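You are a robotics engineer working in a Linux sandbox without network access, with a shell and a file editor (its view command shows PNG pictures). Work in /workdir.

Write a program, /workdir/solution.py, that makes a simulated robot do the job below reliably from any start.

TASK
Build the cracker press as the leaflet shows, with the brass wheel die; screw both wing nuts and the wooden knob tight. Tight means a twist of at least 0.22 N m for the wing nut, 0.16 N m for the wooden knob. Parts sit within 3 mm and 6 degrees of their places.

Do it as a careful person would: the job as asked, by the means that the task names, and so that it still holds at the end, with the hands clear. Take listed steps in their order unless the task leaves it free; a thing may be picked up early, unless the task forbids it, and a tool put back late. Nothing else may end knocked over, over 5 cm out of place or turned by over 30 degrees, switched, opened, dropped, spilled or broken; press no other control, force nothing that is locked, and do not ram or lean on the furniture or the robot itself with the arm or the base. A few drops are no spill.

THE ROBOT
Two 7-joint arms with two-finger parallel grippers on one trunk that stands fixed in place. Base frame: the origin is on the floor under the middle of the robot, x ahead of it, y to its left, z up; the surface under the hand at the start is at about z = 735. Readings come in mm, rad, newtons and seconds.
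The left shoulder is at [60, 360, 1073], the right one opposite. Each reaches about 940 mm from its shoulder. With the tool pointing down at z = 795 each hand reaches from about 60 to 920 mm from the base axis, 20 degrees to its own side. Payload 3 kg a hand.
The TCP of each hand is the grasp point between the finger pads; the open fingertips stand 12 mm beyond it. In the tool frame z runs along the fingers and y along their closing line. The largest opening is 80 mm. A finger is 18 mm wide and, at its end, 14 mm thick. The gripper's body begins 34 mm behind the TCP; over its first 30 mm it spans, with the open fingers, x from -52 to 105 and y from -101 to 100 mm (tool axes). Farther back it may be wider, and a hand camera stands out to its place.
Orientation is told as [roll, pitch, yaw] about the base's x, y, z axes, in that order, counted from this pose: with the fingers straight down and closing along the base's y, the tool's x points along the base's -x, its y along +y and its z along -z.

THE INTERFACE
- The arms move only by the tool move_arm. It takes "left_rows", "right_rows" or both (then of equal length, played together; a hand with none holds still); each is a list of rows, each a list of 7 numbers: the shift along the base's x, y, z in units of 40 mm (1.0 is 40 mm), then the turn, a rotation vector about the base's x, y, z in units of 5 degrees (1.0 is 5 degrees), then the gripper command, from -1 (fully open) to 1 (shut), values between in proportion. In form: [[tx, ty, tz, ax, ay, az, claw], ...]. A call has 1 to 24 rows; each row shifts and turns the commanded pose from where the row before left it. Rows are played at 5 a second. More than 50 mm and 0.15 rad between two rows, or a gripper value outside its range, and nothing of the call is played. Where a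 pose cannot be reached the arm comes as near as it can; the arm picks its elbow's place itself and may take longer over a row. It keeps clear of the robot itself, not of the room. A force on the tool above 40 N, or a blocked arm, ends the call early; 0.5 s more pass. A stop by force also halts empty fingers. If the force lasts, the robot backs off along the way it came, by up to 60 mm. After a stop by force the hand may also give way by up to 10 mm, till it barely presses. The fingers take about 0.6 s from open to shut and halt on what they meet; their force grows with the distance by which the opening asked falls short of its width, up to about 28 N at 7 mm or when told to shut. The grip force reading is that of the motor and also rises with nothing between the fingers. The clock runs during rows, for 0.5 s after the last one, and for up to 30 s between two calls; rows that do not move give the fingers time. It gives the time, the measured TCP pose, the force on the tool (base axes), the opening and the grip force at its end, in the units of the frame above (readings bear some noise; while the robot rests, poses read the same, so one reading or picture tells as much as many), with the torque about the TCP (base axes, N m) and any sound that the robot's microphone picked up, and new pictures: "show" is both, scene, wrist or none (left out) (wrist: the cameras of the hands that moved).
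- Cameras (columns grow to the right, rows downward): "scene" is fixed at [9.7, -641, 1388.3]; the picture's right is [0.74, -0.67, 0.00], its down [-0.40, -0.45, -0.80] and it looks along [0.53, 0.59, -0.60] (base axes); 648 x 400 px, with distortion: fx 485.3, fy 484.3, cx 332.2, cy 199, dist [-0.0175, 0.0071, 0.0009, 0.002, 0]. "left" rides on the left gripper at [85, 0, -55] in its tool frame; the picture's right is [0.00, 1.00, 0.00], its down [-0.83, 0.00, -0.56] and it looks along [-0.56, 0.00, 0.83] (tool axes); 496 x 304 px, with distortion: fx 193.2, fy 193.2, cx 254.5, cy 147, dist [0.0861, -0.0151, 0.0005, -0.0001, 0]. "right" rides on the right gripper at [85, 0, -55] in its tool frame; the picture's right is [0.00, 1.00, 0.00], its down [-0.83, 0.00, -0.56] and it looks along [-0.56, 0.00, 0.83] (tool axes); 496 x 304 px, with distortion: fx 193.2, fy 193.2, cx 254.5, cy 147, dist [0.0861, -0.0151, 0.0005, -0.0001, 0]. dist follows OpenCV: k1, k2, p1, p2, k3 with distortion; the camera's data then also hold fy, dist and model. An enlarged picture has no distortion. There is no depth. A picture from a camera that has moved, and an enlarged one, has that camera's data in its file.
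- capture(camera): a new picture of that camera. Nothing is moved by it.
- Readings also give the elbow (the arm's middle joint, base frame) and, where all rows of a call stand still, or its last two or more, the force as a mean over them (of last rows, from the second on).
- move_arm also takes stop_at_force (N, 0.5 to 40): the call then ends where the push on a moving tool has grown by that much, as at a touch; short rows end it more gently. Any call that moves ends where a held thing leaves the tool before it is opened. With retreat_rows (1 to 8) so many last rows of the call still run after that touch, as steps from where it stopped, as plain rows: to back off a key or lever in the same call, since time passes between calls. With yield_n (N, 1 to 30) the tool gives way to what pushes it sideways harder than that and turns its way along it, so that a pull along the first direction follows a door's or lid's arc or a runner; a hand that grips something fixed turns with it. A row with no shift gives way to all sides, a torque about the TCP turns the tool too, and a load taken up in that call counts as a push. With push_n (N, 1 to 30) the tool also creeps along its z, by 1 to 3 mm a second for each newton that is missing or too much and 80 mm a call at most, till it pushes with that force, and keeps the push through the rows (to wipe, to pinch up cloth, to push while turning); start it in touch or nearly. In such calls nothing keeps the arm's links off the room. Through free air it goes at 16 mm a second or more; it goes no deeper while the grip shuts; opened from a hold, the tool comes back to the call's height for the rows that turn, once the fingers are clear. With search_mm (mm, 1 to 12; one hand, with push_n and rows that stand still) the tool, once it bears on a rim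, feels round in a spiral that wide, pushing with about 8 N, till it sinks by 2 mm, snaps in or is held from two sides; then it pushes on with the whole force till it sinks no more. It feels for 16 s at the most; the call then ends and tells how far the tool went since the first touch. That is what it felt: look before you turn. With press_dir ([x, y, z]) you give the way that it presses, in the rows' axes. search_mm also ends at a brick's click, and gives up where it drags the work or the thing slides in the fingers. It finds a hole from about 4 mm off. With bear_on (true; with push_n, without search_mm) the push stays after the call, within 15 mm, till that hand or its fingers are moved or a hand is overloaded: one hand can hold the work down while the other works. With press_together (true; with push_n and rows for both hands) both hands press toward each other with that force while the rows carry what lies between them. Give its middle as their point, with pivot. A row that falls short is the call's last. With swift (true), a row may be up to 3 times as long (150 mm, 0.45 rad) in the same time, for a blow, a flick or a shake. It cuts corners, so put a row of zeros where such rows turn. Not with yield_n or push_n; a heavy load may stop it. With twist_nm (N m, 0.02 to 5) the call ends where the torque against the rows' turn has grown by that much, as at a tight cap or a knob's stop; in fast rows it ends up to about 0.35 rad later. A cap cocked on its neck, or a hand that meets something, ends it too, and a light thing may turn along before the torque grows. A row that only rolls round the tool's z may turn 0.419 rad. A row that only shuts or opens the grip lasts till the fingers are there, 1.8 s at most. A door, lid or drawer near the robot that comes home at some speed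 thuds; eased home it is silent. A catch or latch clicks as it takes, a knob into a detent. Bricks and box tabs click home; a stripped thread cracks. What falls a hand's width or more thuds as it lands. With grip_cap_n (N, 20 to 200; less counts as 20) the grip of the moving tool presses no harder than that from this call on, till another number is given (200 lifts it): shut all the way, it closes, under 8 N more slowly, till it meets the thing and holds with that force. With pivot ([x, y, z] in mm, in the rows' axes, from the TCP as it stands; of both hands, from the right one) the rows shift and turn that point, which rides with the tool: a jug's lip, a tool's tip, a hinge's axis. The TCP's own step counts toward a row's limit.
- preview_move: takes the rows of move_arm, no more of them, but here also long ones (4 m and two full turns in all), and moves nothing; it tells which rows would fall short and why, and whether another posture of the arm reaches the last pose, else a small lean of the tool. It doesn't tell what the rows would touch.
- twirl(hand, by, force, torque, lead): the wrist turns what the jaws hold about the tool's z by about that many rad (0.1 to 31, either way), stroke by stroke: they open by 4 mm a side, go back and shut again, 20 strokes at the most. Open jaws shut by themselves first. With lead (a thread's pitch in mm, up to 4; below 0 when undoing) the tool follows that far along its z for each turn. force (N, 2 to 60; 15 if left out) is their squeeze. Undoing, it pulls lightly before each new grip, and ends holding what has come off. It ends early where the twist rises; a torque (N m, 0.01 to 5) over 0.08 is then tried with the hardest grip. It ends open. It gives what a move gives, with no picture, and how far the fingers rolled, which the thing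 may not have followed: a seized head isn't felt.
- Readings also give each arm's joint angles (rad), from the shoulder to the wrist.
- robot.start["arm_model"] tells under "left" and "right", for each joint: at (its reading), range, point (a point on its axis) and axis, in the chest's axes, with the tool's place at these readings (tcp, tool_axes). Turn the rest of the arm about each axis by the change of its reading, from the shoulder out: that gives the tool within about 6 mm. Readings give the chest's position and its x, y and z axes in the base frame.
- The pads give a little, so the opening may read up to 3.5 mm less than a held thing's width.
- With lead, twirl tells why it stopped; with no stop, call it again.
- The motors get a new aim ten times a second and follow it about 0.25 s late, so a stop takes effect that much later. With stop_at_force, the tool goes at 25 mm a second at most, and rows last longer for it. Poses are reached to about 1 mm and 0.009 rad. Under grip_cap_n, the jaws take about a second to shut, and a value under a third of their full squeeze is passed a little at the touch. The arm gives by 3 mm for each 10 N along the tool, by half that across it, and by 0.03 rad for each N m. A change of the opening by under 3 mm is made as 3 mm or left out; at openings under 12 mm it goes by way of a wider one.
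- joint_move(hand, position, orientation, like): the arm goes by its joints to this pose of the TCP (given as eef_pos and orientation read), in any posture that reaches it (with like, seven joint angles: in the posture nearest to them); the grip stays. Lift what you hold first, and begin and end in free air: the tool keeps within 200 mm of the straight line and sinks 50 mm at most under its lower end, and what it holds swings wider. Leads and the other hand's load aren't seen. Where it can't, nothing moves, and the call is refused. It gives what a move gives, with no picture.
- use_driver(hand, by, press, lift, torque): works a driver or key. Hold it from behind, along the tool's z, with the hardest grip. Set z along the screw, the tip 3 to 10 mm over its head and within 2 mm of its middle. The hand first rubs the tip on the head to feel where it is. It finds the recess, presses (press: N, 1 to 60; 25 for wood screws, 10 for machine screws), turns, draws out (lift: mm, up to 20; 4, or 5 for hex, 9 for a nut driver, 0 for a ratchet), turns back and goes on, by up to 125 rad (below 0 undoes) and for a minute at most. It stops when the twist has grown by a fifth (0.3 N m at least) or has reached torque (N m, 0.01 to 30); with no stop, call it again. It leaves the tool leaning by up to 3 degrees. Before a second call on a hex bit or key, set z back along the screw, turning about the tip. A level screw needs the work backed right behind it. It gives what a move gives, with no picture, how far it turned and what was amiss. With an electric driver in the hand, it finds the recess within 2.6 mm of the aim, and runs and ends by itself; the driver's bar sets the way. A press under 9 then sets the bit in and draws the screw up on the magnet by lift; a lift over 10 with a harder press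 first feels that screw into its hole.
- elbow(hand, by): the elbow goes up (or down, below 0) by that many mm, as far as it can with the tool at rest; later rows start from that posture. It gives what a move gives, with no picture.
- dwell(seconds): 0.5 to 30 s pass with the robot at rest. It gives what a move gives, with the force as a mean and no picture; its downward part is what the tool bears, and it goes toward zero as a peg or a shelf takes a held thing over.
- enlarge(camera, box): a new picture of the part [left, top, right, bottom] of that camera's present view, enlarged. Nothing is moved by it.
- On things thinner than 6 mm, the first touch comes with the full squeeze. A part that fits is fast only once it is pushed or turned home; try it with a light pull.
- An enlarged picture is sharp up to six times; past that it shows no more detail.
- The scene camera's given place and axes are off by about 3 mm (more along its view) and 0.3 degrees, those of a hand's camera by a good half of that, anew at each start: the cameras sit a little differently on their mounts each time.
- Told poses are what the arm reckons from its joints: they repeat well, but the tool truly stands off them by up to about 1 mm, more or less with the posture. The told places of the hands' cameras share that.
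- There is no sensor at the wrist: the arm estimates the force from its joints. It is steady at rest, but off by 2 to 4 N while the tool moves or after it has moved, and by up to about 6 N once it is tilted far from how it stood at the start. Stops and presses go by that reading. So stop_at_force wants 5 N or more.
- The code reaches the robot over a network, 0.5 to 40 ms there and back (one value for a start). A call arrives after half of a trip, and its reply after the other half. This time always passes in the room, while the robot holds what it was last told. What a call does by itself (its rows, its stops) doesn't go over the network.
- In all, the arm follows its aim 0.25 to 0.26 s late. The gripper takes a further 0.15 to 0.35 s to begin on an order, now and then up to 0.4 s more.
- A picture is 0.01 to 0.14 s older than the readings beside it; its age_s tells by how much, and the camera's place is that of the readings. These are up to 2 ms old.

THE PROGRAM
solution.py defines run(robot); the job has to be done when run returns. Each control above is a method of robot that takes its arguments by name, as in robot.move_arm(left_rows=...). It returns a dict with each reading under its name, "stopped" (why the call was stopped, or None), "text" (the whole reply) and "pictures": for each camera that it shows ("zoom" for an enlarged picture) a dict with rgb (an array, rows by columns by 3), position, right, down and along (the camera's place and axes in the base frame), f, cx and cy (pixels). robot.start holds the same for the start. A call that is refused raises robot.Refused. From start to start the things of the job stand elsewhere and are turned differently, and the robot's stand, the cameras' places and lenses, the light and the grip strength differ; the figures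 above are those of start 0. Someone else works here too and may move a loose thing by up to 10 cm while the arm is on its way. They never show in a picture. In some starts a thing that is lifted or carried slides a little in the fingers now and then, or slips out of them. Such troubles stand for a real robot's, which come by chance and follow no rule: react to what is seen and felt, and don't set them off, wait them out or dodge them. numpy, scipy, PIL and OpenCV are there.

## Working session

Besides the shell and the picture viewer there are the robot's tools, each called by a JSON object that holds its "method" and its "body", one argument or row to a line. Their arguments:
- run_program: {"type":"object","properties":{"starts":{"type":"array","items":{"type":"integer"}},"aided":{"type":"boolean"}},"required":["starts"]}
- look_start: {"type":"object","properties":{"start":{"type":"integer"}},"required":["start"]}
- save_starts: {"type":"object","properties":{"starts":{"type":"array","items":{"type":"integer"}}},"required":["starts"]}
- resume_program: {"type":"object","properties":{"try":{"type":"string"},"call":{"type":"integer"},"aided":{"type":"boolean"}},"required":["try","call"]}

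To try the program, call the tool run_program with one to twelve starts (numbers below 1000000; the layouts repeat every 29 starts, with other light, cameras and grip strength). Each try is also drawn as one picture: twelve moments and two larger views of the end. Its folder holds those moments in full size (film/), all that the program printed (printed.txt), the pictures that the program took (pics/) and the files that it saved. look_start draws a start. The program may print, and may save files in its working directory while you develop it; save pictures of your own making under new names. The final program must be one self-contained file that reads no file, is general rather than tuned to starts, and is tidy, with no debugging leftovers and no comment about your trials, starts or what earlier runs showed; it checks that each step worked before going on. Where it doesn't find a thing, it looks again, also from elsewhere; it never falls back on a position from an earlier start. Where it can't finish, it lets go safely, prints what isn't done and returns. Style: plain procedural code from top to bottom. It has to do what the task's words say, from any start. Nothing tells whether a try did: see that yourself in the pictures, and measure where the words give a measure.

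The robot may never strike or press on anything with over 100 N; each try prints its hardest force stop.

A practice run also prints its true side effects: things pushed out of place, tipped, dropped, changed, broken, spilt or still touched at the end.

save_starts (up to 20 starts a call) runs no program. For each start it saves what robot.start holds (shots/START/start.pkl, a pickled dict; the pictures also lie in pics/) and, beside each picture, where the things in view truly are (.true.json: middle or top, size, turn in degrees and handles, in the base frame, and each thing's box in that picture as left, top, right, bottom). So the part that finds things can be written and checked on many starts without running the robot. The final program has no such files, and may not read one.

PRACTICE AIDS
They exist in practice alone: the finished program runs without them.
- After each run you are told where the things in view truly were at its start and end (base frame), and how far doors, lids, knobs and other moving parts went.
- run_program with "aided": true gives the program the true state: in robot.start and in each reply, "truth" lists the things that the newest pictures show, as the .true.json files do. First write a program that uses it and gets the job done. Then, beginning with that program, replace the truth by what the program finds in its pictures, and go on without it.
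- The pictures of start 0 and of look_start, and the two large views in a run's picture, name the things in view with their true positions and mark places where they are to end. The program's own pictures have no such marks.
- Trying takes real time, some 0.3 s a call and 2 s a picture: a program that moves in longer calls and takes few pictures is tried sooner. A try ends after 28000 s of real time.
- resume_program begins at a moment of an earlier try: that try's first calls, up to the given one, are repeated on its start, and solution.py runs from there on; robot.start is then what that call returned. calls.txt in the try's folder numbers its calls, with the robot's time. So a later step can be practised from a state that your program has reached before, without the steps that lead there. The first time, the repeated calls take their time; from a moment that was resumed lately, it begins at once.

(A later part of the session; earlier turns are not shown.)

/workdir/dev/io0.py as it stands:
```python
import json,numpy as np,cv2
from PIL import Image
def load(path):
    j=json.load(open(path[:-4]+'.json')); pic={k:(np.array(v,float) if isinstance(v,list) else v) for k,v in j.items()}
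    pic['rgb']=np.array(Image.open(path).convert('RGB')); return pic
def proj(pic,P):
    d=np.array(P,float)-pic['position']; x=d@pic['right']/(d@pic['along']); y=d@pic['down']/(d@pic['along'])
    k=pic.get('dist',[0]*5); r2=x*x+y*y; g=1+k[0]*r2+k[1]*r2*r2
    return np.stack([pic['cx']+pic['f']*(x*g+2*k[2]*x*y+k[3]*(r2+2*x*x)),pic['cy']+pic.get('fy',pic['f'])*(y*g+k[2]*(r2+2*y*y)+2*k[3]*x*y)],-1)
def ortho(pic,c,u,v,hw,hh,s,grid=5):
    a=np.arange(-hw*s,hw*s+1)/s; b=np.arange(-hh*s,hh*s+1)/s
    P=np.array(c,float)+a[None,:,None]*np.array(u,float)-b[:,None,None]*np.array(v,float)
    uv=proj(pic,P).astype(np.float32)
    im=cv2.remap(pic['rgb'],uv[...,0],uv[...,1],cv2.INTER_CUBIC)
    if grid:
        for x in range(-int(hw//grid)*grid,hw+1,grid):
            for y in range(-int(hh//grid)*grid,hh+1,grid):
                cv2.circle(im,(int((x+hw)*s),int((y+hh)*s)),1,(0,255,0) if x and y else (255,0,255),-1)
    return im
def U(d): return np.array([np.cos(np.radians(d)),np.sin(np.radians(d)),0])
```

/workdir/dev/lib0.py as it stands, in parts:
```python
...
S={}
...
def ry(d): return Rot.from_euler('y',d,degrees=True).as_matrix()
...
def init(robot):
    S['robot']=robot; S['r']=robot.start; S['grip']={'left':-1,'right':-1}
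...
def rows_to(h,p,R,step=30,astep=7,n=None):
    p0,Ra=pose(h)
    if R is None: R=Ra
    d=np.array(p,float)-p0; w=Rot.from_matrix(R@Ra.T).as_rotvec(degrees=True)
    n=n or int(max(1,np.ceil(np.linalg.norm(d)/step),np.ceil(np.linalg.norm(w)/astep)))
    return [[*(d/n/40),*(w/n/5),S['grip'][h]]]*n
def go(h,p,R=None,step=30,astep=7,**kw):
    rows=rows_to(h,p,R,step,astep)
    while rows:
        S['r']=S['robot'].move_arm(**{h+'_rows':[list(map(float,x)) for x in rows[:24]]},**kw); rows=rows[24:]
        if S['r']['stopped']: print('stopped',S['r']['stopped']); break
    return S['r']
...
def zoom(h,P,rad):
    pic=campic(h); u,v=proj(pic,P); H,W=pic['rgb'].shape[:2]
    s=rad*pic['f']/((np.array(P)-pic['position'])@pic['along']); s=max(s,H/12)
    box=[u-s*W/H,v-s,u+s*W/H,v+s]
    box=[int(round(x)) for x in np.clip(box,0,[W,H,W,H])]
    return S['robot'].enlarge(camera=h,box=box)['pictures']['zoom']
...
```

View /workdir/dev/m.png

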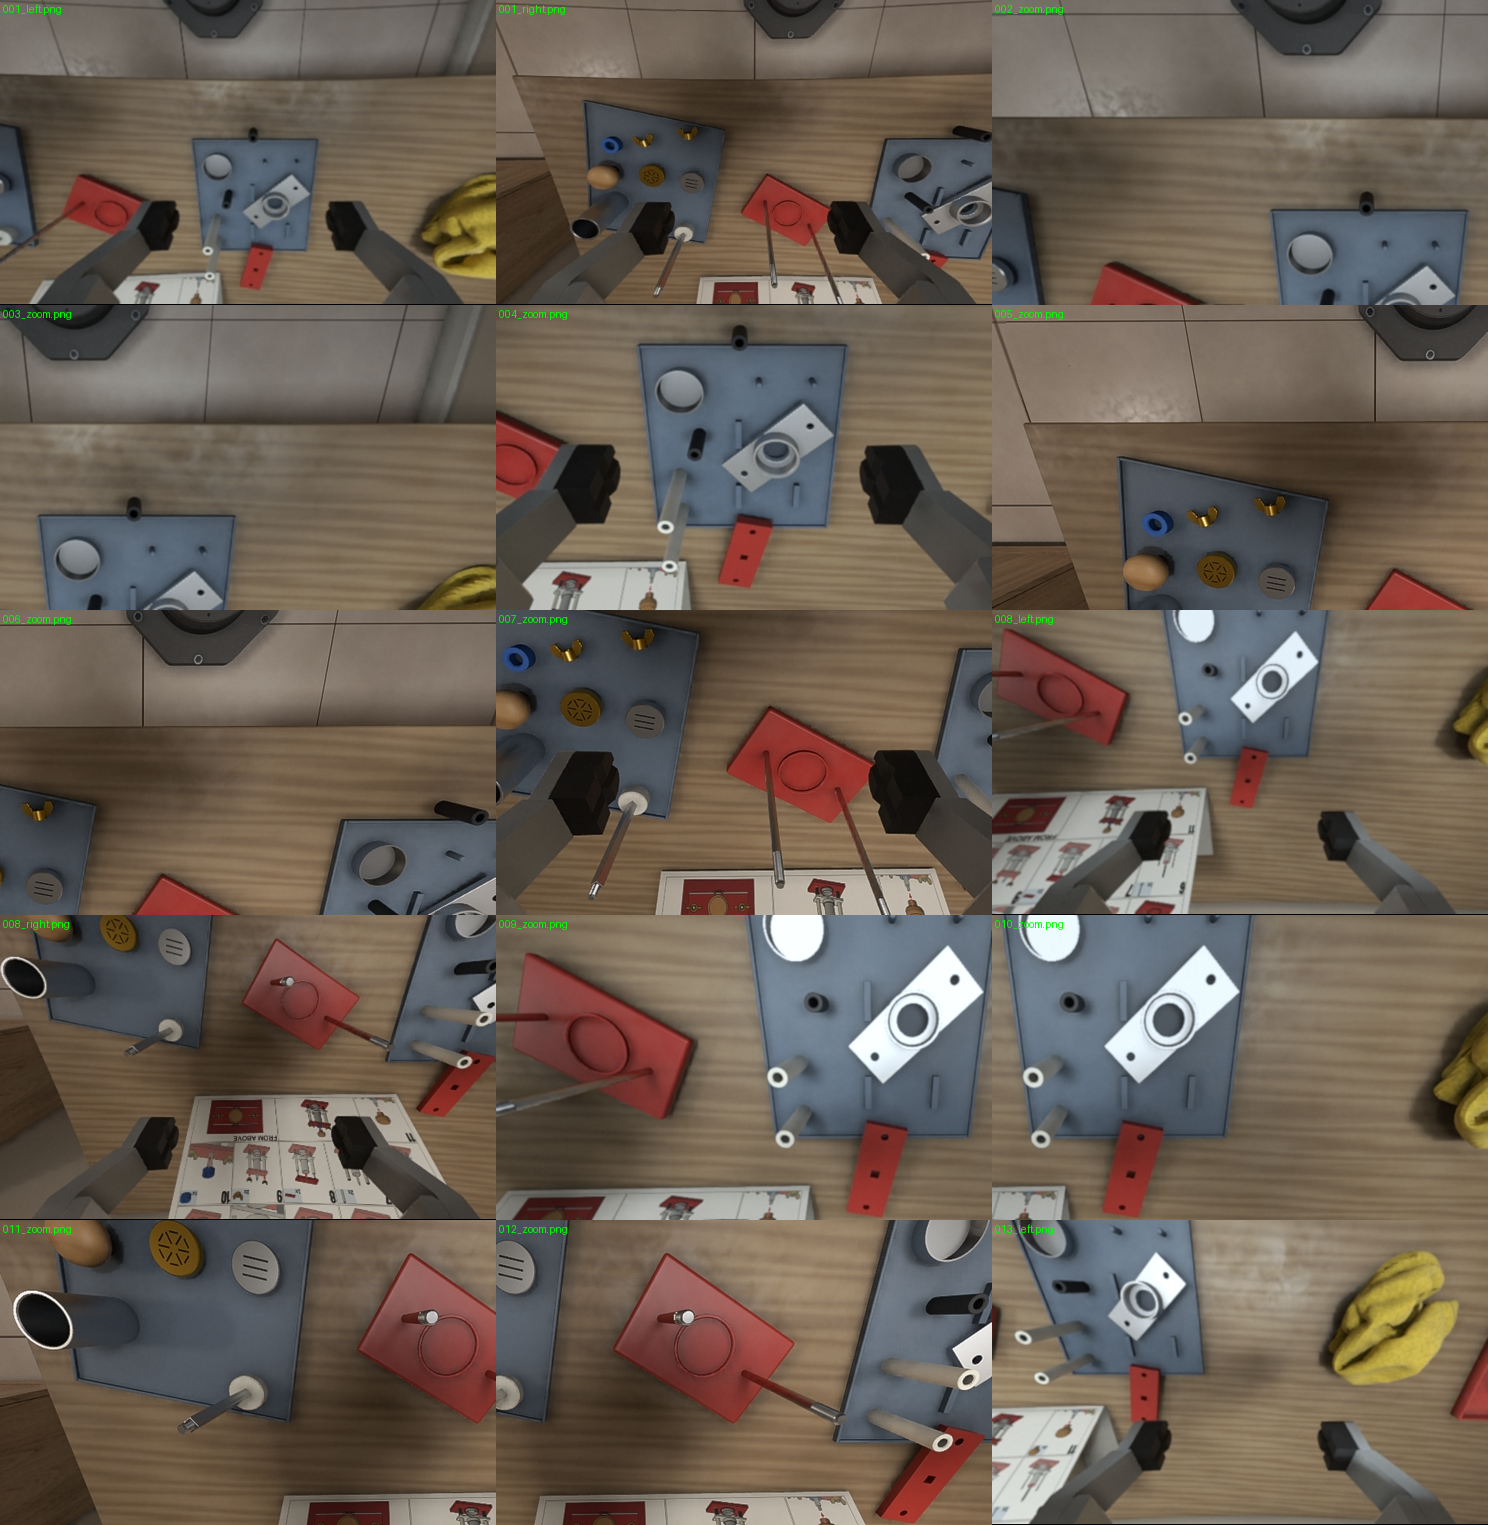

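```bash
cd /workdir/dev
cat > t.py <<'EOF'
from io0 import *
import pickle,glob
from scipy.spatial.transform import Rotation as Rot
R0=np.diag([-1.,1,-1])
ims=[]
for d in sorted(glob.glob('../runs/009_*')):
    log,tr=pickle.load(open(d+'/log.pkl','rb'))
    for h in ('left','right'):
      for e in log:
        if e['hand']!=h: continue
        p=e['pic']; R=Rot.from_euler('xyz',e['ori']).as_matrix()@R0
        if e['tag'].startswith('wide') and d[-1] in '57':
            C=R.T@np.array([p['right'],p['down'],p['along']]).T
            N=np.array([[0,1,0],[-.8265,0,-.563],[-.563,0,.8265]]).T
            print(d[-7:],h,e['tag'],np.round(R.T@(p['position']-e['pos']),2),np.round(Rot.from_matrix(C@N.T).as_rotvec()*1000,1),p['age_s'],e['w'])
        if e['tag']=='fingers': ims.append(p['rgb'])
print([i.shape for i in ims])
Image.fromarray(np.hstack([cv2.resize(np.mean([i[:,:248] for i in ims[k::2]],0).astype(np.uint8),None,fx=3,fy=3,interpolation=cv2.INTER_CUBIC) for k in (0,1)])).save('m.png')
EOF
python3 t.py
```

```text
_start5 left wide0 [ 84.58   0.39 -55.  ] [-0.8  0.1 -0.5] 0.023 80.0
_start5 left wide1 [ 84.68   0.47 -55.26] [-0.8 -1.2  0.9] 0.024 80.0
_start5 left wide2 [ 84.86   0.8  -54.99] [-0.4 -0.7  0.5] 0.035 80.0
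_start5 left wide3 [ 85.16   0.4  -54.85] [-0.6 -0.3  0.8] 0.028 80.0
_start5 right wide0 [ 85.59  -0.14 -53.56] [ 0.  -0.4 -0.5] 0.022 80.0
_start5 right wide1 [ 8.573e+01  5.000e-02 -5.363e+01] [ 0.6 -0.7  0.8] 0.023 80.0
_start5 right wide2 [ 8.593e+01 -5.000e-02 -5.359e+01] [ 0.4 -0.9  0.9] 0.033 80.0
_start5 right wide3 [ 85.62  -0.09 -54.04] [ 0.6 -0.  -0.3] 0.027 80.0
_start7 left wide0 [ 84.89  -0.46 -54.89] [0.  1.8 0.1] 0.035 80.0
_start7 left wide1 [ 84.75  -0.55 -55.03] [ 0.5  2.3 -0.4] 0.017 80.0
_start7 left wide2 [ 84.9   -0.46 -55.05] [0.7 2.4 0.6] 0.04 80.0
_start7 left wide3 [ 84.78  -0.09 -54.98] [-0.4  1.9  0.6] 0.039 80.0
_start7 right wide0 [ 84.41   0.25 -54.16] [-0.7  2.4  0.4] 0.03 80.0
_start7 right wide1 [ 84.37   0.35 -54.04] [1.  0.9 0.2] 0.045 80.0
_start7 right wide2 [ 84.41   0.55 -54.24] [0.6 1.2 0.4] 0.035 80.0
_start7 right wide3 [ 84.29   0.54 -54.19] [-0.1  1.9  0.9] 0.034 80.0
[(305, 496, 3), (305, 496, 3), (305, 496, 3), (305, 496, 3), (305, 496, 3), (305, 496, 3), (305, 496, 3), (305, 496, 3)]
```

View /workdir/dev/m.png

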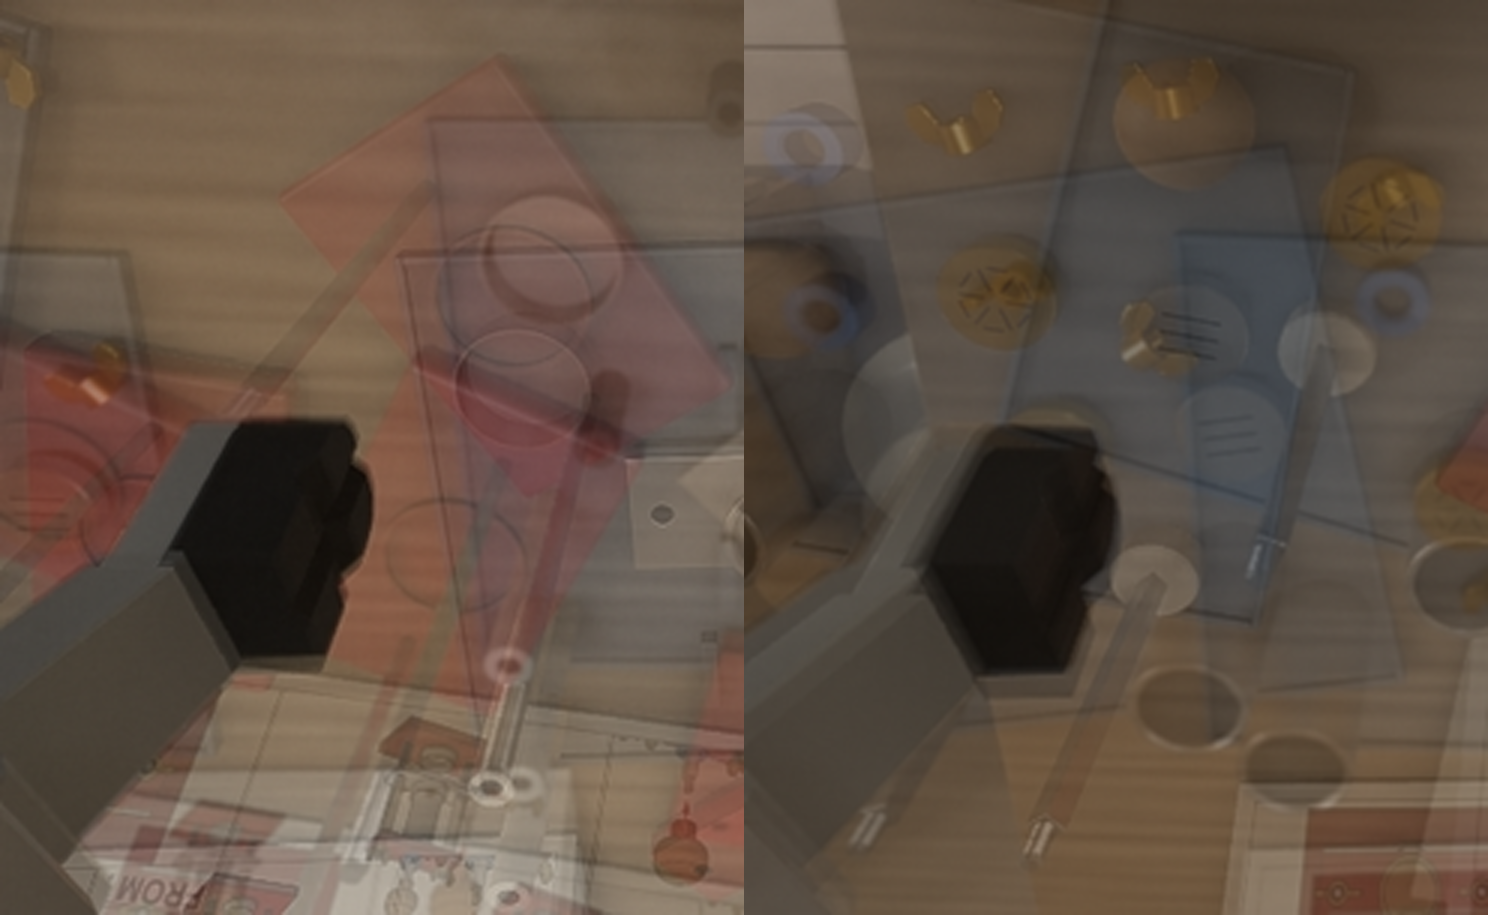

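```bash
cd /workdir; cat > dev/e6.py <<'EOF'
def run(robot):
    init(robot); log=[]
    def keep(tag,h,r,key):
        pic=r['pictures'][key]; log.append(dict(tag=tag,hand=h,pic=pic,pos=S['r'][h+'_eef_pos'],ori=S['r'][h+'_orientation'],w=S['r'][h+'_gripper_width'],truth=r.get('truth')))
    for k,(x,y,t) in enumerate([(500,200,15),(610,380,15),(720,220,12)]):
        R=ry(t)@R0
        a=rows_to('left',[x,y,1040],R,45); b=rows_to('right',[x,-y,1040],R,45); n=max(len(a),len(b))
        a=rows_to('left',[x,y,1040],R,n=n); b=rows_to('right',[x,-y,1040],R,n=n)
        S['r']=r=robot.move_arm(left_rows=[list(map(float,q)) for q in a],right_rows=[list(map(float,q)) for q in b],show='wrist')
        if r['stopped']: print(r['stopped'])
        for h in ('left','right'):
            keep('wide%d'%k,h,r,h)
            if k!=1: keep('fingers',h,robot.enlarge(camera=h,box=[100,150,410,304]),'zoom')
    pickle.dump((log,robot.start['truth']),open('log.pkl','wb'))
EOF
cat dev/lib0.py dev/e6.py > solution.py
```

```text
(no output)
```

{"method": "run_program", "body": {
  "starts": [0,1,3,4,6,9,10,14,16,17,18,19],
  "aided": true
}}

```text
start 0: the program ran to its end; ended at 6 s after 7 calls; force stops 0; side effects: none; picture: runs/010_start0/film.png
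truly, at the start (base frame, mm): press base middle [538.0, -72.0, 830.0], turned -158.0 degrees; steel drip dish middle [539.0, 108.0, 750.0], turned -73.0 degrees; short black spacer middle [433.0, 117.0, 764.0], turned 180.0 degrees; long white spacer middle [598.0, 104.0, 786.0], turned -94.0 degrees; short black spacer middle [481.0, 228.0, 764.0], turned -152.0 degrees; long white spacer middle [658.0, 100.0, 786.0], turned -94.0 degrees; die holder middle [542.0, 229.0, 761.0], turned -94.0 degrees; red top plate middle [704.0, 224.0, 751.0], turned -83.0 degrees; brass wheel die middle [554.0, -361.0, 752.0], turned -89.0 degrees; press barrel middle [652.0, -284.0, 781.0], turned -89.0 degrees; plunger middle [622.0, -368.0, 811.0], turned -112.0 degrees; blue stop ring middle [477.0, -437.0, 748.0], turned -89.0 degrees; wing nut middle [515.0, -459.0, 749.0], turned 98.0 degrees; wing nut middle [476.0, -357.0, 751.0], turned -89.0 degrees; wooden knob middle [585.0, -447.0, 761.0], turned 83.0 degrees; press parts tray middle [559.0, 193.0, 747.0], turned -94.0 degrees
truly, at the end (base frame, mm): press base middle [538.0, -72.0, 830.0], turned -158.0 degrees; steel drip dish middle [539.0, 108.0, 750.0], turned -73.0 degrees; long white spacer middle [598.0, 104.0, 786.0], turned -94.0 degrees; long white spacer middle [658.0, 100.0, 786.0], turned -94.0 degrees; die holder middle [542.0, 229.0, 761.0], turned -94.0 degrees; red top plate middle [704.0, 224.0, 751.0], turned -83.0 degrees; brass wheel die middle [554.0, -361.0, 752.0], turned -89.0 degrees; press barrel middle [652.0, -284.0, 781.0], turned -89.0 degrees; plunger middle [622.0, -368.0, 811.0], turned -112.0 degrees; blue stop ring middle [477.0, -437.0, 748.0], turned -89.0 degrees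; wing nut middle [515.0, -459.0, 749.0], turned 98.0 degrees; wing nut middle [476.0, -357.0, 751.0], turned -89.0 degrees; wooden knob middle [585.0, -447.0, 761.0], turned 83.0 degrees; cracker press leaflet middle [868.0, -142.0, 868.0], turned -101.0 degrees; steel ribbon die middle [552.0, -283.0, 752.0], turned -89.0 degrees; press parts tray middle [559.0, 193.0, 747.0], turned -94.0 degrees

start 1: the program ran to its end; ended at 5 s after 7 calls; force stops 0; side effects: none; picture: runs/010_start1/film.png
truly, at the start (base frame, mm): press base middle [517.0, -72.0, 830.0], turned 35.0 degrees; steel drip dish middle [470.0, 115.0, 750.0], turned -90.0 degrees; short black spacer middle [395.0, 271.0, 758.0], turned -25.0 degrees; long white spacer middle [600.0, 105.0, 786.0], turned -90.0 degrees; short black spacer middle [444.0, 229.0, 764.0], turned 96.0 degrees; long white spacer middle [660.0, 105.0, 786.0], turned -90.0 degrees; die holder middle [535.0, 225.0, 761.0], turned -90.0 degrees; red top plate middle [711.0, 218.0, 749.0], turned 28.0 degrees; brass wheel die middle [531.0, -372.0, 752.0], turned -98.0 degrees; press barrel middle [617.0, -294.0, 781.0], turned 16.0 degrees; plunger middle [428.0, -430.0, 811.0], turned -70.0 degrees; blue stop ring middle [588.0, -453.0, 748.0], turned 43.0 degrees; wing nut middle [428.0, -203.0, 743.0], turned -50.0 degrees; wing nut middle [469.0, -344.0, 749.0], turned 161.0 degrees; wooden knob middle [518.0, -468.0, 761.0], turned -113.0 degrees; steel ribbon die middle [542.0, -294.0, 752.0], turned -98.0 degrees
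truly, at the end (base frame, mm): press base middle [517.0, -72.0, 830.0], turned 35.0 degrees; steel drip dish middle [470.0, 115.0, 750.0], turned -90.0 degrees; short black spacer middle [395.0, 271.0, 758.0], turned -25.0 degrees; long white spacer middle [600.0, 105.0, 786.0], turned -90.0 degrees; short black spacer middle [444.0, 229.0, 764.0], turned 96.0 degrees; long white spacer middle [660.0, 105.0, 786.0], turned -90.0 degrees; die holder middle [535.0, 225.0, 761.0], turned -90.0 degrees; red top plate middle [711.0, 218.0, 749.0], turned 28.0 degrees; brass wheel die middle [531.0, -372.0, 752.0], turned -98.0 degrees; press barrel middle [617.0, -294.0, 781.0], turned 16.0 degrees; plunger middle [428.0, -430.0, 811.0], turned -70.0 degrees; blue stop ring middle [588.0, -453.0, 748.0], turned 43.0 degrees; wing nut middle [428.0, -203.0, 743.0], turned -50.0 degrees; wing nut middle [469.0, -344.0, 749.0], turned 161.0 degrees; wooden knob middle [518.0, -468.0, 761.0], turned -113.0 degrees; cracker press leaflet middle [869.0, -127.0, 868.0], turned -93.0 degrees

start 3: the program ran to its end; ended at 5 s after 7 calls; force stops 0; side effects: none; picture: runs/010_start3/film.png
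truly, at the start (base frame, mm): press base middle [663.0, -17.0, 830.0], turned 3.0 degrees; steel drip dish middle [573.0, 211.0, 750.0], turned -89.0 degrees; short black spacer middle [731.0, 391.0, 764.0], turned 179.0 degrees; long white spacer middle [703.0, 203.0, 786.0], turned -89.0 degrees; short black spacer middle [701.0, 321.0, 764.0], turned 145.0 degrees; long white spacer middle [763.0, 204.0, 786.0], turned -89.0 degrees; die holder middle [636.0, 322.0, 761.0], turned -89.0 degrees; red top plate middle [786.0, 323.0, 750.0], turned 90.0 degrees; brass wheel die middle [625.0, -270.0, 752.0], turned -81.0 degrees; press barrel middle [688.0, -208.0, 781.0], turned -5.0 degrees; plunger middle [721.0, -288.0, 811.0], turned -103.0 degrees; blue stop ring middle [560.0, -356.0, 748.0], turned -81.0 degrees; wing nut middle [506.0, -179.0, 749.0], turned -109.0 degrees; wing nut middle [534.0, -250.0, 749.0], turned 78.0 degrees; wooden knob middle [685.0, -368.0, 761.0], turned 102.0 degrees; steel ribbon die middle [613.0, -193.0, 752.0], turned -81.0 degrees
truly, at the end (base frame, mm): press base middle [663.0, -17.0, 830.0], turned 3.0 degrees; steel drip dish middle [573.0, 211.0, 750.0], turned -89.0 degrees; short black spacer middle [731.0, 391.0, 764.0], turned 179.0 degrees; long white spacer middle [703.0, 203.0, 786.0], turned -89.0 degrees; short black spacer middle [701.0, 321.0, 764.0], turned 145.0 degrees; long white spacer middle [763.0, 204.0, 786.0], turned -89.0 degrees; die holder middle [636.0, 322.0, 761.0], turned -89.0 degrees; red top plate middle [786.0, 323.0, 750.0], turned 90.0 degrees; brass wheel die middle [625.0, -270.0, 752.0], turned -81.0 degrees; press barrel middle [688.0, -208.0, 781.0], turned -5.0 degrees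; plunger middle [721.0, -288.0, 811.0], turned -103.0 degrees; blue stop ring middle [560.0, -356.0, 748.0], turned -81.0 degrees; wing nut middle [506.0, -179.0, 749.0], turned -109.0 degrees; wing nut middle [534.0, -250.0, 749.0], turned 78.0 degrees; wooden knob middle [685.0, -368.0, 761.0], turned 102.0 degrees; steel ribbon die middle [613.0, -193.0, 752.0], turned -81.0 degrees

start 4: the program ran to its end; ended at 6 s after 7 calls; force stops 0; side effects: none; picture: runs/010_start4/film.png
truly, at the start (base frame, mm): press base middle [649.0, 79.0, 830.0], turned -11.0 degrees; steel drip dish middle [613.0, 252.0, 750.0], turned -59.0 degrees; short black spacer middle [544.0, 405.0, 758.0], turned 140.0 degrees; long white spacer middle [767.0, 250.0, 786.0], turned -89.0 degrees; short black spacer middle [626.0, 353.0, 764.0], turned -89.0 degrees; long white spacer middle [827.0, 250.0, 786.0], turned -89.0 degrees; die holder middle [700.0, 369.0, 761.0], turned -89.0 degrees; red top plate middle [862.0, 365.0, 751.0], turned -161.0 degrees; brass wheel die middle [648.0, -245.0, 752.0], turned -108.0 degrees; press barrel middle [587.0, -319.0, 781.0], turned 106.0 degrees; plunger middle [742.0, -280.0, 811.0], turned -108.0 degrees; blue stop ring middle [701.0, -326.0, 748.0], turned -172.0 degrees; wing nut middle [700.0, -95.0, 743.0], turned 113.0 degrees; wing nut middle [566.0, -234.0, 749.0], turned -150.0 degrees; wooden knob middle [579.0, -164.0, 761.0], turned -90.0 degrees; steel ribbon die middle [672.0, -171.0, 752.0], turned -108.0 degrees
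truly, at the end (base frame, mm): press base middle [649.0, 79.0, 830.0], turned -11.0 degrees; steel drip dish middle [613.0, 252.0, 750.0], turned -59.0 degrees; short black spacer middle [544.0, 405.0, 758.0], turned 140.0 degrees; long white spacer middle [767.0, 250.0, 786.0], turned -89.0 degrees; short black spacer middle [626.0, 353.0, 764.0], turned -89.0 degrees; long white spacer middle [827.0, 250.0, 786.0], turned -89.0 degrees; die holder middle [700.0, 369.0, 761.0], turned -89.0 degrees; red top plate middle [862.0, 365.0, 751.0], turned -161.0 degrees; brass wheel die middle [648.0, -245.0, 752.0], turned -108.0 degrees; press barrel middle [587.0, -319.0, 781.0], turned 106.0 degrees; plunger middle [742.0, -280.0, 811.0], turned -108.0 degrees; blue stop ring middle [701.0, -326.0, 748.0], turned -172.0 degrees; wing nut middle [700.0, -95.0, 743.0], turned 113.0 degrees; wing nut middle [566.0, -234.0, 749.0], turned -150.0 degrees; wooden knob middle [579.0, -164.0, 761.0], turned -90.0 degrees; steel ribbon die middle [672.0, -171.0, 752.0], turned -108.0 degrees

start 6: the program ran to its end; ended at 5 s after 7 calls; force stops 0; side effects: none; picture: runs/010_start6/film.png
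truly, at the start (base frame, mm): press base middle [592.0, -41.0, 830.0], turned -107.0 degrees; steel drip dish middle [537.0, 136.0, 750.0], turned -7.0 degrees; short black spacer middle [704.0, 327.0, 764.0], turned -167.0 degrees; long white spacer middle [690.0, 138.0, 786.0], turned -91.0 degrees; short black spacer middle [615.0, 140.0, 764.0], turned -61.0 degrees; long white spacer middle [750.0, 136.0, 786.0], turned -91.0 degrees; die holder middle [628.0, 259.0, 761.0], turned -91.0 degrees; red top plate middle [762.0, 259.0, 752.0], turned 13.0 degrees; brass wheel die middle [616.0, -312.0, 752.0], turned -101.0 degrees; press barrel middle [728.0, -258.0, 781.0], turned -101.0 degrees; plunger middle [713.0, -336.0, 811.0], turned -101.0 degrees; blue stop ring middle [511.0, -355.0, 748.0], turned 5.0 degrees; wing nut middle [554.0, -404.0, 749.0], turned 27.0 degrees; wing nut middle [520.0, -283.0, 749.0], turned -134.0 degrees; wooden knob middle [648.0, -389.0, 761.0], turned 155.0 degrees; steel ribbon die middle [631.0, -235.0, 752.0], turned -101.0 degrees
truly, at the end (base frame, mm): press base middle [592.0, -41.0, 830.0], turned -107.0 degrees; steel drip dish middle [537.0, 136.0, 750.0], turned -7.0 degrees; short black spacer middle [704.0, 327.0, 764.0], turned -167.0 degrees; long white spacer middle [690.0, 138.0, 786.0], turned -91.0 degrees; short black spacer middle [615.0, 140.0, 764.0], turned -61.0 degrees; long white spacer middle [750.0, 136.0, 786.0], turned -91.0 degrees; die holder middle [628.0, 259.0, 761.0], turned -91.0 degrees; red top plate middle [762.0, 259.0, 752.0], turned 13.0 degrees; brass wheel die middle [616.0, -312.0, 752.0], turned -101.0 degrees; press barrel middle [728.0, -258.0, 781.0], turned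 -101.0 degrees; plunger middle [713.0, -336.0, 811.0], turned -101.0 degrees; wing nut middle [554.0, -404.0, 749.0], turned 27.0 degrees; wooden knob middle [648.0, -389.0, 761.0], turned 155.0 degrees; steel ribbon die middle [631.0, -235.0, 752.0], turned -101.0 degrees; press parts tray middle [647.0, 224.0, 747.0], turned -91.0 degrees; press fittings tray middle [635.0, -316.0, 741.0], turned -101.0 degrees

start 9: the program ran to its end; ended at 7 s after 7 calls; force stops 0; side effects: none; picture: runs/010_start9/film.png
truly, at the start (base frame, mm): press base middle [476.0, 73.0, 830.0], turned -65.0 degrees; steel drip dish middle [457.0, 268.0, 750.0], turned -58.0 degrees; short black spacer middle [427.0, 389.0, 764.0], turned 158.0 degrees; long white spacer middle [602.0, 239.0, 786.0], turned -88.0 degrees; short black spacer middle [553.0, 254.0, 764.0], turned -37.0 degrees; long white spacer middle [662.0, 241.0, 786.0], turned -88.0 degrees; die holder middle [570.0, 367.0, 761.0], turned 126.0 degrees; red top plate middle [725.0, 366.0, 747.0], turned -109.0 degrees; brass wheel die middle [514.0, -228.0, 752.0], turned -87.0 degrees; press barrel middle [610.0, -148.0, 781.0], turned -87.0 degrees; plunger middle [603.0, -263.0, 811.0], turned -171.0 degrees; blue stop ring middle [428.0, -338.0, 748.0], turned 96.0 degrees; wing nut middle [432.0, -154.0, 751.0], turned -87.0 degrees; wing nut middle [436.0, -227.0, 751.0], turned -87.0 degrees; wooden knob middle [526.0, -335.0, 761.0], turned 86.0 degrees; press parts tray middle [554.0, 322.0, 747.0], turned -88.0 degrees
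truly, at the end (base frame, mm): press base middle [476.0, 73.0, 830.0], turned -65.0 degrees; steel drip dish middle [457.0, 268.0, 750.0], turned -58.0 degrees; short black spacer middle [427.0, 389.0, 764.0], turned 158.0 degrees; long white spacer middle [602.0, 239.0, 786.0], turned -88.0 degrees; short black spacer middle [553.0, 254.0, 764.0], turned -37.0 degrees; long white spacer middle [662.0, 241.0, 786.0], turned -88.0 degrees; die holder middle [570.0, 367.0, 761.0], turned 126.0 degrees; red top plate middle [725.0, 366.0, 747.0], turned -109.0 degrees; press barrel middle [610.0, -148.0, 781.0], turned -87.0 degrees; plunger middle [603.0, -263.0, 811.0], turned -171.0 degrees; wing nut middle [432.0, -154.0, 751.0], turned -87.0 degrees; cracker press leaflet middle [845.0, 31.0, 868.0], turned -93.0 degrees; press fittings tray middle [534.0, -227.0, 741.0], turned -87.0 degrees; press parts tray middle [554.0, 322.0, 747.0], turned -88.0 degrees; steel ribbon die middle [510.0, -150.0, 752.0], turned -87.0 degrees

start 10: the program ran to its end; ended at 6 s after 7 calls; force stops 0; side effects: none; picture: runs/010_start10/film.png
truly, at the start (base frame, mm): press base middle [623.0, -6.0, 830.0], turned -137.0 degrees; steel drip dish middle [520.0, 165.0, 750.0], turned -90.0 degrees; short black spacer middle [479.0, 230.0, 764.0], turned -131.0 degrees; long white spacer middle [650.0, 155.0, 786.0], turned -90.0 degrees; short black spacer middle [756.0, 139.0, 758.0], turned 64.0 degrees; long white spacer middle [710.0, 155.0, 786.0], turned -90.0 degrees; die holder middle [585.0, 275.0, 761.0], turned -90.0 degrees; red top plate middle [727.0, 263.0, 752.0], turned -27.0 degrees; brass wheel die middle [555.0, -288.0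, 752.0], turned -73.0 degrees; press barrel middle [642.0, -178.0, 781.0], turned 171.0 degrees; plunger middle [648.0, -335.0, 811.0], turned 44.0 degrees; blue stop ring middle [536.0, -404.0, 748.0], turned 164.0 degrees; wing nut middle [457.0, -236.0, 751.0], turned -73.0 degrees; wing nut middle [465.0, -287.0, 749.0], turned -17.0 degrees; wooden knob middle [587.0, -360.0, 761.0], turned -73.0 degrees; press fittings tray middle [574.0, -283.0, 741.0], turned -73.0 degrees
truly, at the end (base frame, mm): press base middle [623.0, -6.0, 830.0], turned -137.0 degrees; steel drip dish middle [520.0, 165.0, 750.0], turned -90.0 degrees; short black spacer middle [479.0, 230.0, 764.0], turned -131.0 degrees; long white spacer middle [650.0, 155.0, 786.0], turned -90.0 degrees; short black spacer middle [756.0, 139.0, 758.0], turned 64.0 degrees; long white spacer middle [710.0, 155.0, 786.0], turned -90.0 degrees; die holder middle [585.0, 275.0, 761.0], turned -90.0 degrees; red top plate middle [727.0, 263.0, 752.0], turned -27.0 degrees; brass wheel die middle [555.0, -288.0, 752.0], turned -73.0 degrees; press barrel middle [642.0, -178.0, 781.0], turned 171.0 degrees; plunger middle [648.0, -335.0, 811.0], turned 44.0 degrees; blue stop ring middle [536.0, -404.0, 748.0], turned 164.0 degrees; wing nut middle [457.0, -236.0, 751.0], turned -73.0 degrees; wing nut middle [465.0, -287.0, 749.0], turned -17.0 degrees; wooden knob middle [587.0, -360.0, 761.0], turned -73.0 degrees; cracker press leaflet middle [891.0, -74.0, 868.0], turned -87.0 degrees

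start 14: the program ran to its end; ended at 7 s after 7 calls; force stops 0; side effects: none; picture: runs/010_start14/film.png
truly, at the start (base frame, mm): press base middle [693.0, -34.0, 830.0], turned -8.0 degrees; steel drip dish middle [547.0, 192.0, 750.0], turned 32.0 degrees; short black spacer middle [460.0, 295.0, 758.0], turned -55.0 degrees; long white spacer middle [700.0, 155.0, 786.0], turned -90.0 degrees; short black spacer middle [560.0, 260.0, 764.0], turned -90.0 degrees; long white spacer middle [760.0, 155.0, 786.0], turned -90.0 degrees; die holder middle [635.0, 275.0, 761.0], turned -90.0 degrees; red top plate middle [786.0, 254.0, 751.0], turned 151.0 degrees; brass wheel die middle [618.0, -308.0, 752.0], turned -63.0 degrees; press barrel middle [677.0, -253.0, 781.0], turned -137.0 degrees; plunger middle [732.0, -332.0, 811.0], turned 91.0 degrees; blue stop ring middle [600.0, -397.0, 748.0], turned 37.0 degrees; wing nut middle [513.0, -274.0, 751.0], turned -63.0 degrees; wing nut middle [468.0, -388.0, 743.0], turned 47.0 degrees; wooden knob middle [662.0, -374.0, 761.0], turned -63.0 degrees; steel ribbon die middle [583.0, -239.0, 752.0], turned -63.0 degrees
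truly, at the end (base frame, mm): press base middle [693.0, -34.0, 830.0], turned -8.0 degrees; steel drip dish middle [547.0, 192.0, 750.0], turned 32.0 degrees; short black spacer middle [460.0, 295.0, 758.0], turned -55.0 degrees; long white spacer middle [700.0, 155.0, 786.0], turned -90.0 degrees; short black spacer middle [560.0, 260.0, 764.0], turned -90.0 degrees; long white spacer middle [760.0, 155.0, 786.0], turned -90.0 degrees; die holder middle [635.0, 275.0, 761.0], turned -90.0 degrees; red top plate middle [786.0, 254.0, 751.0], turned 151.0 degrees; brass wheel die middle [618.0, -308.0, 752.0], turned -63.0 degrees; press barrel middle [677.0, -253.0, 781.0], turned -137.0 degrees; plunger middle [732.0, -332.0, 811.0], turned 91.0 degrees; blue stop ring middle [600.0, -397.0, 748.0], turned 37.0 degrees; wing nut middle [513.0, -274.0, 751.0], turned -63.0 degrees; wing nut middle [468.0, -388.0, 743.0], turned 47.0 degrees; wooden knob middle [662.0, -374.0, 761.0], turned -63.0 degrees; press parts tray middle [655.0, 240.0, 747.0], turned -90.0 degrees

start 16: the program ran to its end; ended at 6 s after 7 calls; force stops 0; side effects: none; picture: runs/010_start16/film.png
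truly, at the start (base frame, mm): press base middle [476.0, 10.0, 830.0], turned 166.0 degrees; steel drip dish middle [400.0, 266.0, 750.0], turned -97.0 degrees; short black spacer middle [493.0, 428.0, 758.0], turned -155.0 degrees; long white spacer middle [548.0, 201.0, 786.0], turned -95.0 degrees; short black spacer middle [432.0, 323.0, 764.0], turned 15.0 degrees; long white spacer middle [608.0, 196.0, 786.0], turned -95.0 degrees; die holder middle [493.0, 326.0, 761.0], turned -95.0 degrees; red top plate middle [684.0, 295.0, 748.0], turned -26.0 degrees; brass wheel die middle [477.0, -289.0, 752.0], turned -75.0 degrees; press barrel middle [554.0, -191.0, 781.0], turned -75.0 degrees; plunger middle [571.0, -290.0, 811.0], turned 61.0 degrees; blue stop ring middle [444.0, -394.0, 748.0], turned 26.0 degrees; wing nut middle [358.0, -212.0, 749.0], turned -61.0 degrees; wing nut middle [400.0, -304.0, 751.0], turned -75.0 degrees; wooden knob middle [568.0, -375.0, 761.0], turned 164.0 degrees; press parts tray middle [510.0, 290.0, 747.0], turned -95.0 degrees
truly, at the end (base frame, mm): press base middle [476.0, 10.0, 830.0], turned 166.0 degrees; short black spacer middle [493.0, 428.0, 758.0], turned -155.0 degrees; long white spacer middle [548.0, 201.0, 786.0], turned -95.0 degrees; long white spacer middle [608.0, 196.0, 786.0], turned -95.0 degrees; die holder middle [493.0, 326.0, 761.0], turned -95.0 degrees; red top plate middle [684.0, 295.0, 748.0], turned -26.0 degrees; brass wheel die middle [477.0, -289.0, 752.0], turned -75.0 degrees; press barrel middle [554.0, -191.0, 781.0], turned -75.0 degrees; plunger middle [571.0, -290.0, 811.0], turned 61.0 degrees; blue stop ring middle [444.0, -394.0, 748.0], turned 26.0 degrees; wing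 nut middle [358.0, -212.0, 749.0], turned -61.0 degrees; wing nut middle [400.0, -304.0, 751.0], turned -75.0 degrees; wooden knob middle [568.0, -375.0, 761.0], turned 164.0 degrees; cracker press leaflet middle [817.0, -53.0, 868.0], turned -95.0 degrees; press parts tray middle [510.0, 290.0, 747.0], turned -95.0 degrees; press fittings tray middle [496.0, -284.0, 741.0], turned -75.0 degrees

start 17: the program ran to its end; ended at 5 s after 7 calls; force stops 0; side effects: none; picture: runs/010_start17/film.png
truly, at the start (base frame, mm): press base middle [569.0, -7.0, 830.0], turned -144.0 degrees; steel drip dish middle [447.0, 234.0, 750.0], turned 134.0 degrees; short black spacer middle [392.0, 372.0, 758.0], turned -144.0 degrees; long white spacer middle [600.0, 205.0, 786.0], turned -90.0 degrees; short black spacer middle [511.0, 187.0, 764.0], turned -109.0 degrees; long white spacer middle [660.0, 205.0, 786.0], turned -90.0 degrees; die holder middle [535.0, 325.0, 761.0], turned -90.0 degrees; red top plate middle [704.0, 315.0, 750.0], turned -22.0 degrees; brass wheel die middle [488.0, -266.0, 752.0], turned -95.0 degrees; press barrel middle [613.0, -196.0, 781.0], turned 15.0 degrees; plunger middle [556.0, -363.0, 811.0], turned -100.0 degrees; blue stop ring middle [557.0, -262.0, 748.0], turned -4.0 degrees; wing nut middle [400.0, -172.0, 749.0], turned 10.0 degrees; wing nut middle [403.0, -242.0, 749.0], turned 122.0 degrees; wooden knob middle [492.0, -344.0, 761.0], turned -95.0 degrees; press parts tray middle [555.0, 290.0, 747.0], turned -90.0 degrees
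truly, at the end (base frame, mm): press base middle [569.0, -7.0, 830.0], turned -144.0 degrees; steel drip dish middle [447.0, 234.0, 750.0], turned 134.0 degrees; short black spacer middle [392.0, 372.0, 758.0], turned -144.0 degrees; long white spacer middle [600.0, 205.0, 786.0], turned -90.0 degrees; short black spacer middle [511.0, 187.0, 764.0], turned -109.0 degrees; long white spacer middle [660.0, 205.0, 786.0], turned -90.0 degrees; die holder middle [535.0, 325.0, 761.0], turned -90.0 degrees; red top plate middle [704.0, 315.0, 750.0], turned -22.0 degrees; brass wheel die middle [488.0, -266.0, 752.0], turned -95.0 degrees; press barrel middle [613.0, -196.0, 781.0], turned 15.0 degrees; plunger middle [556.0, -363.0, 811.0], turned -100.0 degrees; blue stop ring middle [557.0, -262.0, 748.0], turned -4.0 degrees; wing nut middle [400.0, -172.0, 749.0], turned 10.0 degrees; wing nut middle [403.0, -242.0, 749.0], turned 122.0 degrees; wooden knob middle [492.0, -344.0, 761.0], turned -95.0 degrees; cracker press leaflet middle [842.0, 15.0, 868.0], turned -92.0 degrees

start 18: the program ran to its end; ended at 6 s after 7 calls; force stops 0; side effects: none; picture: runs/010_start18/film.png
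truly, at the start (base frame, mm): press base middle [625.0, 16.0, 830.0], turned -172.0 degrees; steel drip dish middle [558.0, 156.0, 750.0], turned -96.0 degrees; short black spacer middle [503.0, 366.0, 758.0], turned -133.0 degrees; long white spacer middle [700.0, 155.0, 786.0], turned -90.0 degrees; short black spacer middle [707.0, 244.0, 764.0], turned 61.0 degrees; long white spacer middle [760.0, 155.0, 786.0], turned -90.0 degrees; die holder middle [635.0, 275.0, 761.0], turned -90.0 degrees; red top plate middle [818.0, 257.0, 749.0], turned -156.0 degrees; brass wheel die middle [598.0, -332.0, 752.0], turned -86.0 degrees; press barrel middle [687.0, -265.0, 781.0], turned -92.0 degrees; plunger middle [669.0, -389.0, 811.0], turned 60.0 degrees; blue stop ring middle [554.0, -403.0, 748.0], turned -21.0 degrees; wing nut middle [515.0, -260.0, 751.0], turned -86.0 degrees; wing nut middle [657.0, -172.0, 743.0], turned -38.0 degrees; wooden knob middle [510.0, -340.0, 761.0], turned 97.0 degrees; steel ribbon die middle [592.0, -255.0, 752.0], turned -86.0 degrees
truly, at the end (base frame, mm): press base middle [625.0, 16.0, 830.0], turned -172.0 degrees; steel drip dish middle [558.0, 156.0, 750.0], turned -96.0 degrees; short black spacer middle [503.0, 366.0, 758.0], turned -133.0 degrees; long white spacer middle [700.0, 155.0, 786.0], turned -90.0 degrees; short black spacer middle [707.0, 244.0, 764.0], turned 61.0 degrees; long white spacer middle [760.0, 155.0, 786.0], turned -90.0 degrees; die holder middle [635.0, 275.0, 761.0], turned -90.0 degrees; red top plate middle [818.0, 257.0, 749.0], turned -156.0 degrees; brass wheel die middle [598.0, -332.0, 752.0], turned -86.0 degrees; press barrel middle [687.0, -265.0, 781.0], turned -92.0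 degrees; plunger middle [669.0, -389.0, 811.0], turned 60.0 degrees; blue stop ring middle [554.0, -403.0, 748.0], turned -21.0 degrees; wing nut middle [515.0, -260.0, 751.0], turned -86.0 degrees; wing nut middle [657.0, -172.0, 743.0], turned -38.0 degrees; wooden knob middle [510.0, -340.0, 761.0], turned 97.0 degrees; press parts tray middle [655.0, 240.0, 747.0], turned -90.0 degrees

start 19: the program ran to its end; ended at 6 s after 7 calls; force stops 0; side effects: none; picture: runs/010_start19/film.png
truly, at the start (base frame, mm): press base middle [624.0, 57.0, 830.0], turned 112.0 degrees; steel drip dish middle [852.0, 383.0, 744.0], turned -159.0 degrees; short black spacer middle [571.0, 203.0, 758.0], turned 93.0 degrees; long white spacer middle [700.0, 255.0, 786.0], turned -90.0 degrees; short black spacer middle [538.0, 362.0, 764.0], turned 166.0 degrees; long white spacer middle [760.0, 255.0, 786.0], turned -90.0 degrees; die holder middle [635.0, 375.0, 761.0], turned -90.0 degrees; red top plate middle [735.0, 375.0, 755.0], turned -90.0 degrees; brass wheel die middle [630.0, -234.0, 752.0], turned -84.0 degrees; press barrel middle [710.0, -182.0, 781.0], turned -159.0 degrees; plunger middle [707.0, -253.0, 811.0], turned -122.0 degrees; blue stop ring middle [581.0, -269.0, 748.0], turned -79.0 degrees; wing nut middle [547.0, -218.0, 749.0], turned -50.0 degrees; wing nut middle [501.0, -272.0, 743.0], turned -9.0 degrees; wooden knob middle [624.0, -336.0, 761.0], turned -75.0 degrees; steel ribbon die middle [622.0, -157.0, 752.0], turned -84.0 degrees
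truly, at the end (base frame, mm): press base middle [624.0, 57.0, 830.0], turned 112.0 degrees; steel drip dish middle [852.0, 383.0, 744.0], turned -159.0 degrees; short black spacer middle [571.0, 203.0, 758.0], turned 93.0 degrees; long white spacer middle [700.0, 255.0, 786.0], turned -90.0 degrees; long white spacer middle [760.0, 255.0, 786.0], turned -90.0 degrees; die holder middle [635.0, 375.0, 761.0], turned -90.0 degrees; red top plate middle [735.0, 375.0, 755.0], turned -90.0 degrees; brass wheel die middle [630.0, -234.0, 752.0], turned -84.0 degrees; press barrel middle [710.0, -182.0, 781.0], turned -159.0 degrees; plunger middle [707.0, -253.0, 811.0], turned -122.0 degrees; blue stop ring middle [581.0, -269.0, 748.0], turned -79.0 degrees; wing nut middle [547.0, -218.0, 749.0], turned -50.0 degrees; wing nut middle [501.0, -272.0, 743.0], turned -9.0 degrees; wooden knob middle [624.0, -336.0, 761.0], turned -75.0 degrees; press fittings tray middle [650.0, -232.0, 741.0], turned -84.0 degrees; steel ribbon die middle [622.0, -157.0, 752.0], turned -84.0 degrees
```

```bash
cd /workdir; for d in $(ls -d runs/* | tail -12); do ls -l --time-style=full-iso $d/solution.py $d/log.pkl | awk '{printf "%s ", substr($7,1,8)}'; echo; done
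cat > dev/e7.py <<'EOF'
def run(robot):
    init(robot)
    go('left',[500,400,1100],R0)
    go('right',[500,-272,1000],R0)
    go('right',[430,-400,960],ry(-20)@R0)
    go('right',[450,-400,800],ry(-20)@R0)
    robot.capture(camera='right')
    zoom('right',[585,-447,761],30)
    go('right',[480,-370,900],ry(-35)@R0)
    zoom('right',[622,-368,811],80)
    zoom('right',[622,-368,870],20)
    zoom('right',[622,-368,750],20)
EOF
cat dev/lib0.py dev/e7.py > solution.py
```

```text
12:49:38 12:49:26 
12:50:02 12:49:49 
12:50:02 12:49:49 
12:49:38 12:49:26 
12:49:07 12:48:48 
12:49:38 12:49:26 
12:50:01 12:49:48 
12:49:07 12:48:48 
12:49:37 12:49:24 
12:49:06 12:48:46 
12:50:02 12:49:50 
12:49:06 12:48:46 
```

{"method": "run_program", "body": {
  "starts": [0]
}}

```text
start 0: the program ran to its end; ended at 10 s after 10 calls; force stops 0; side effects: none; picture: runs/011_start0/film.png
truly, at the start (base frame, mm): press base middle [538.0, -72.0, 830.0], turned -158.0 degrees; steel drip dish middle [539.0, 108.0, 750.0], turned -73.0 degrees; short black spacer middle [433.0, 117.0, 764.0], turned 180.0 degrees; long white spacer middle [598.0, 104.0, 786.0], turned -94.0 degrees; short black spacer middle [481.0, 228.0, 764.0], turned -152.0 degrees; long white spacer middle [658.0, 100.0, 786.0], turned -94.0 degrees; die holder middle [542.0, 229.0, 761.0], turned -94.0 degrees; red top plate middle [704.0, 224.0, 751.0], turned -83.0 degrees; brass wheel die middle [554.0, -361.0, 752.0], turned -89.0 degrees; press barrel middle [652.0, -284.0, 781.0], turned -89.0 degrees; plunger middle [622.0, -368.0, 811.0], turned -112.0 degrees; blue stop ring middle [477.0, -437.0, 748.0], turned -89.0 degrees; wing nut middle [515.0, -459.0, 749.0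], turned 98.0 degrees; wing nut middle [476.0, -357.0, 751.0], turned -89.0 degrees; wooden knob middle [585.0, -447.0, 761.0], turned 83.0 degrees; press parts tray middle [559.0, 193.0, 747.0], turned -94.0 degrees
truly, at the end (base frame, mm): press base middle [538.0, -72.0, 830.0], turned -158.0 degrees; steel drip dish middle [539.0, 108.0, 750.0], turned -73.0 degrees; short black spacer middle [433.0, 117.0, 764.0], turned 180.0 degrees; long white spacer middle [598.0, 104.0, 786.0], turned -94.0 degrees; short black spacer middle [481.0, 228.0, 764.0], turned -152.0 degrees; long white spacer middle [658.0, 100.0, 786.0], turned -94.0 degrees; die holder middle [542.0, 229.0, 761.0], turned -94.0 degrees; red top plate middle [704.0, 224.0, 751.0], turned -83.0 degrees; brass wheel die middle [554.0, -361.0, 752.0], turned -89.0 degrees; press barrel middle [652.0, -284.0, 781.0], turned -89.0 degrees; plunger middle [622.0, -368.0, 811.0], turned -112.0 degrees; blue stop ring middle [477.0, -437.0, 748.0], turned -89.0 degrees; wing nut middle [515.0, -459.0, 749.0], turned 98.0 degrees; wing nut middle [476.0, -357.0, 751.0], turned -89.0 degrees; wooden knob middle [585.0, -447.0, 761.0], turned 83.0 degrees; steel ribbon die middle [552.0, -283.0, 752.0], turned -89.0 degrees
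```

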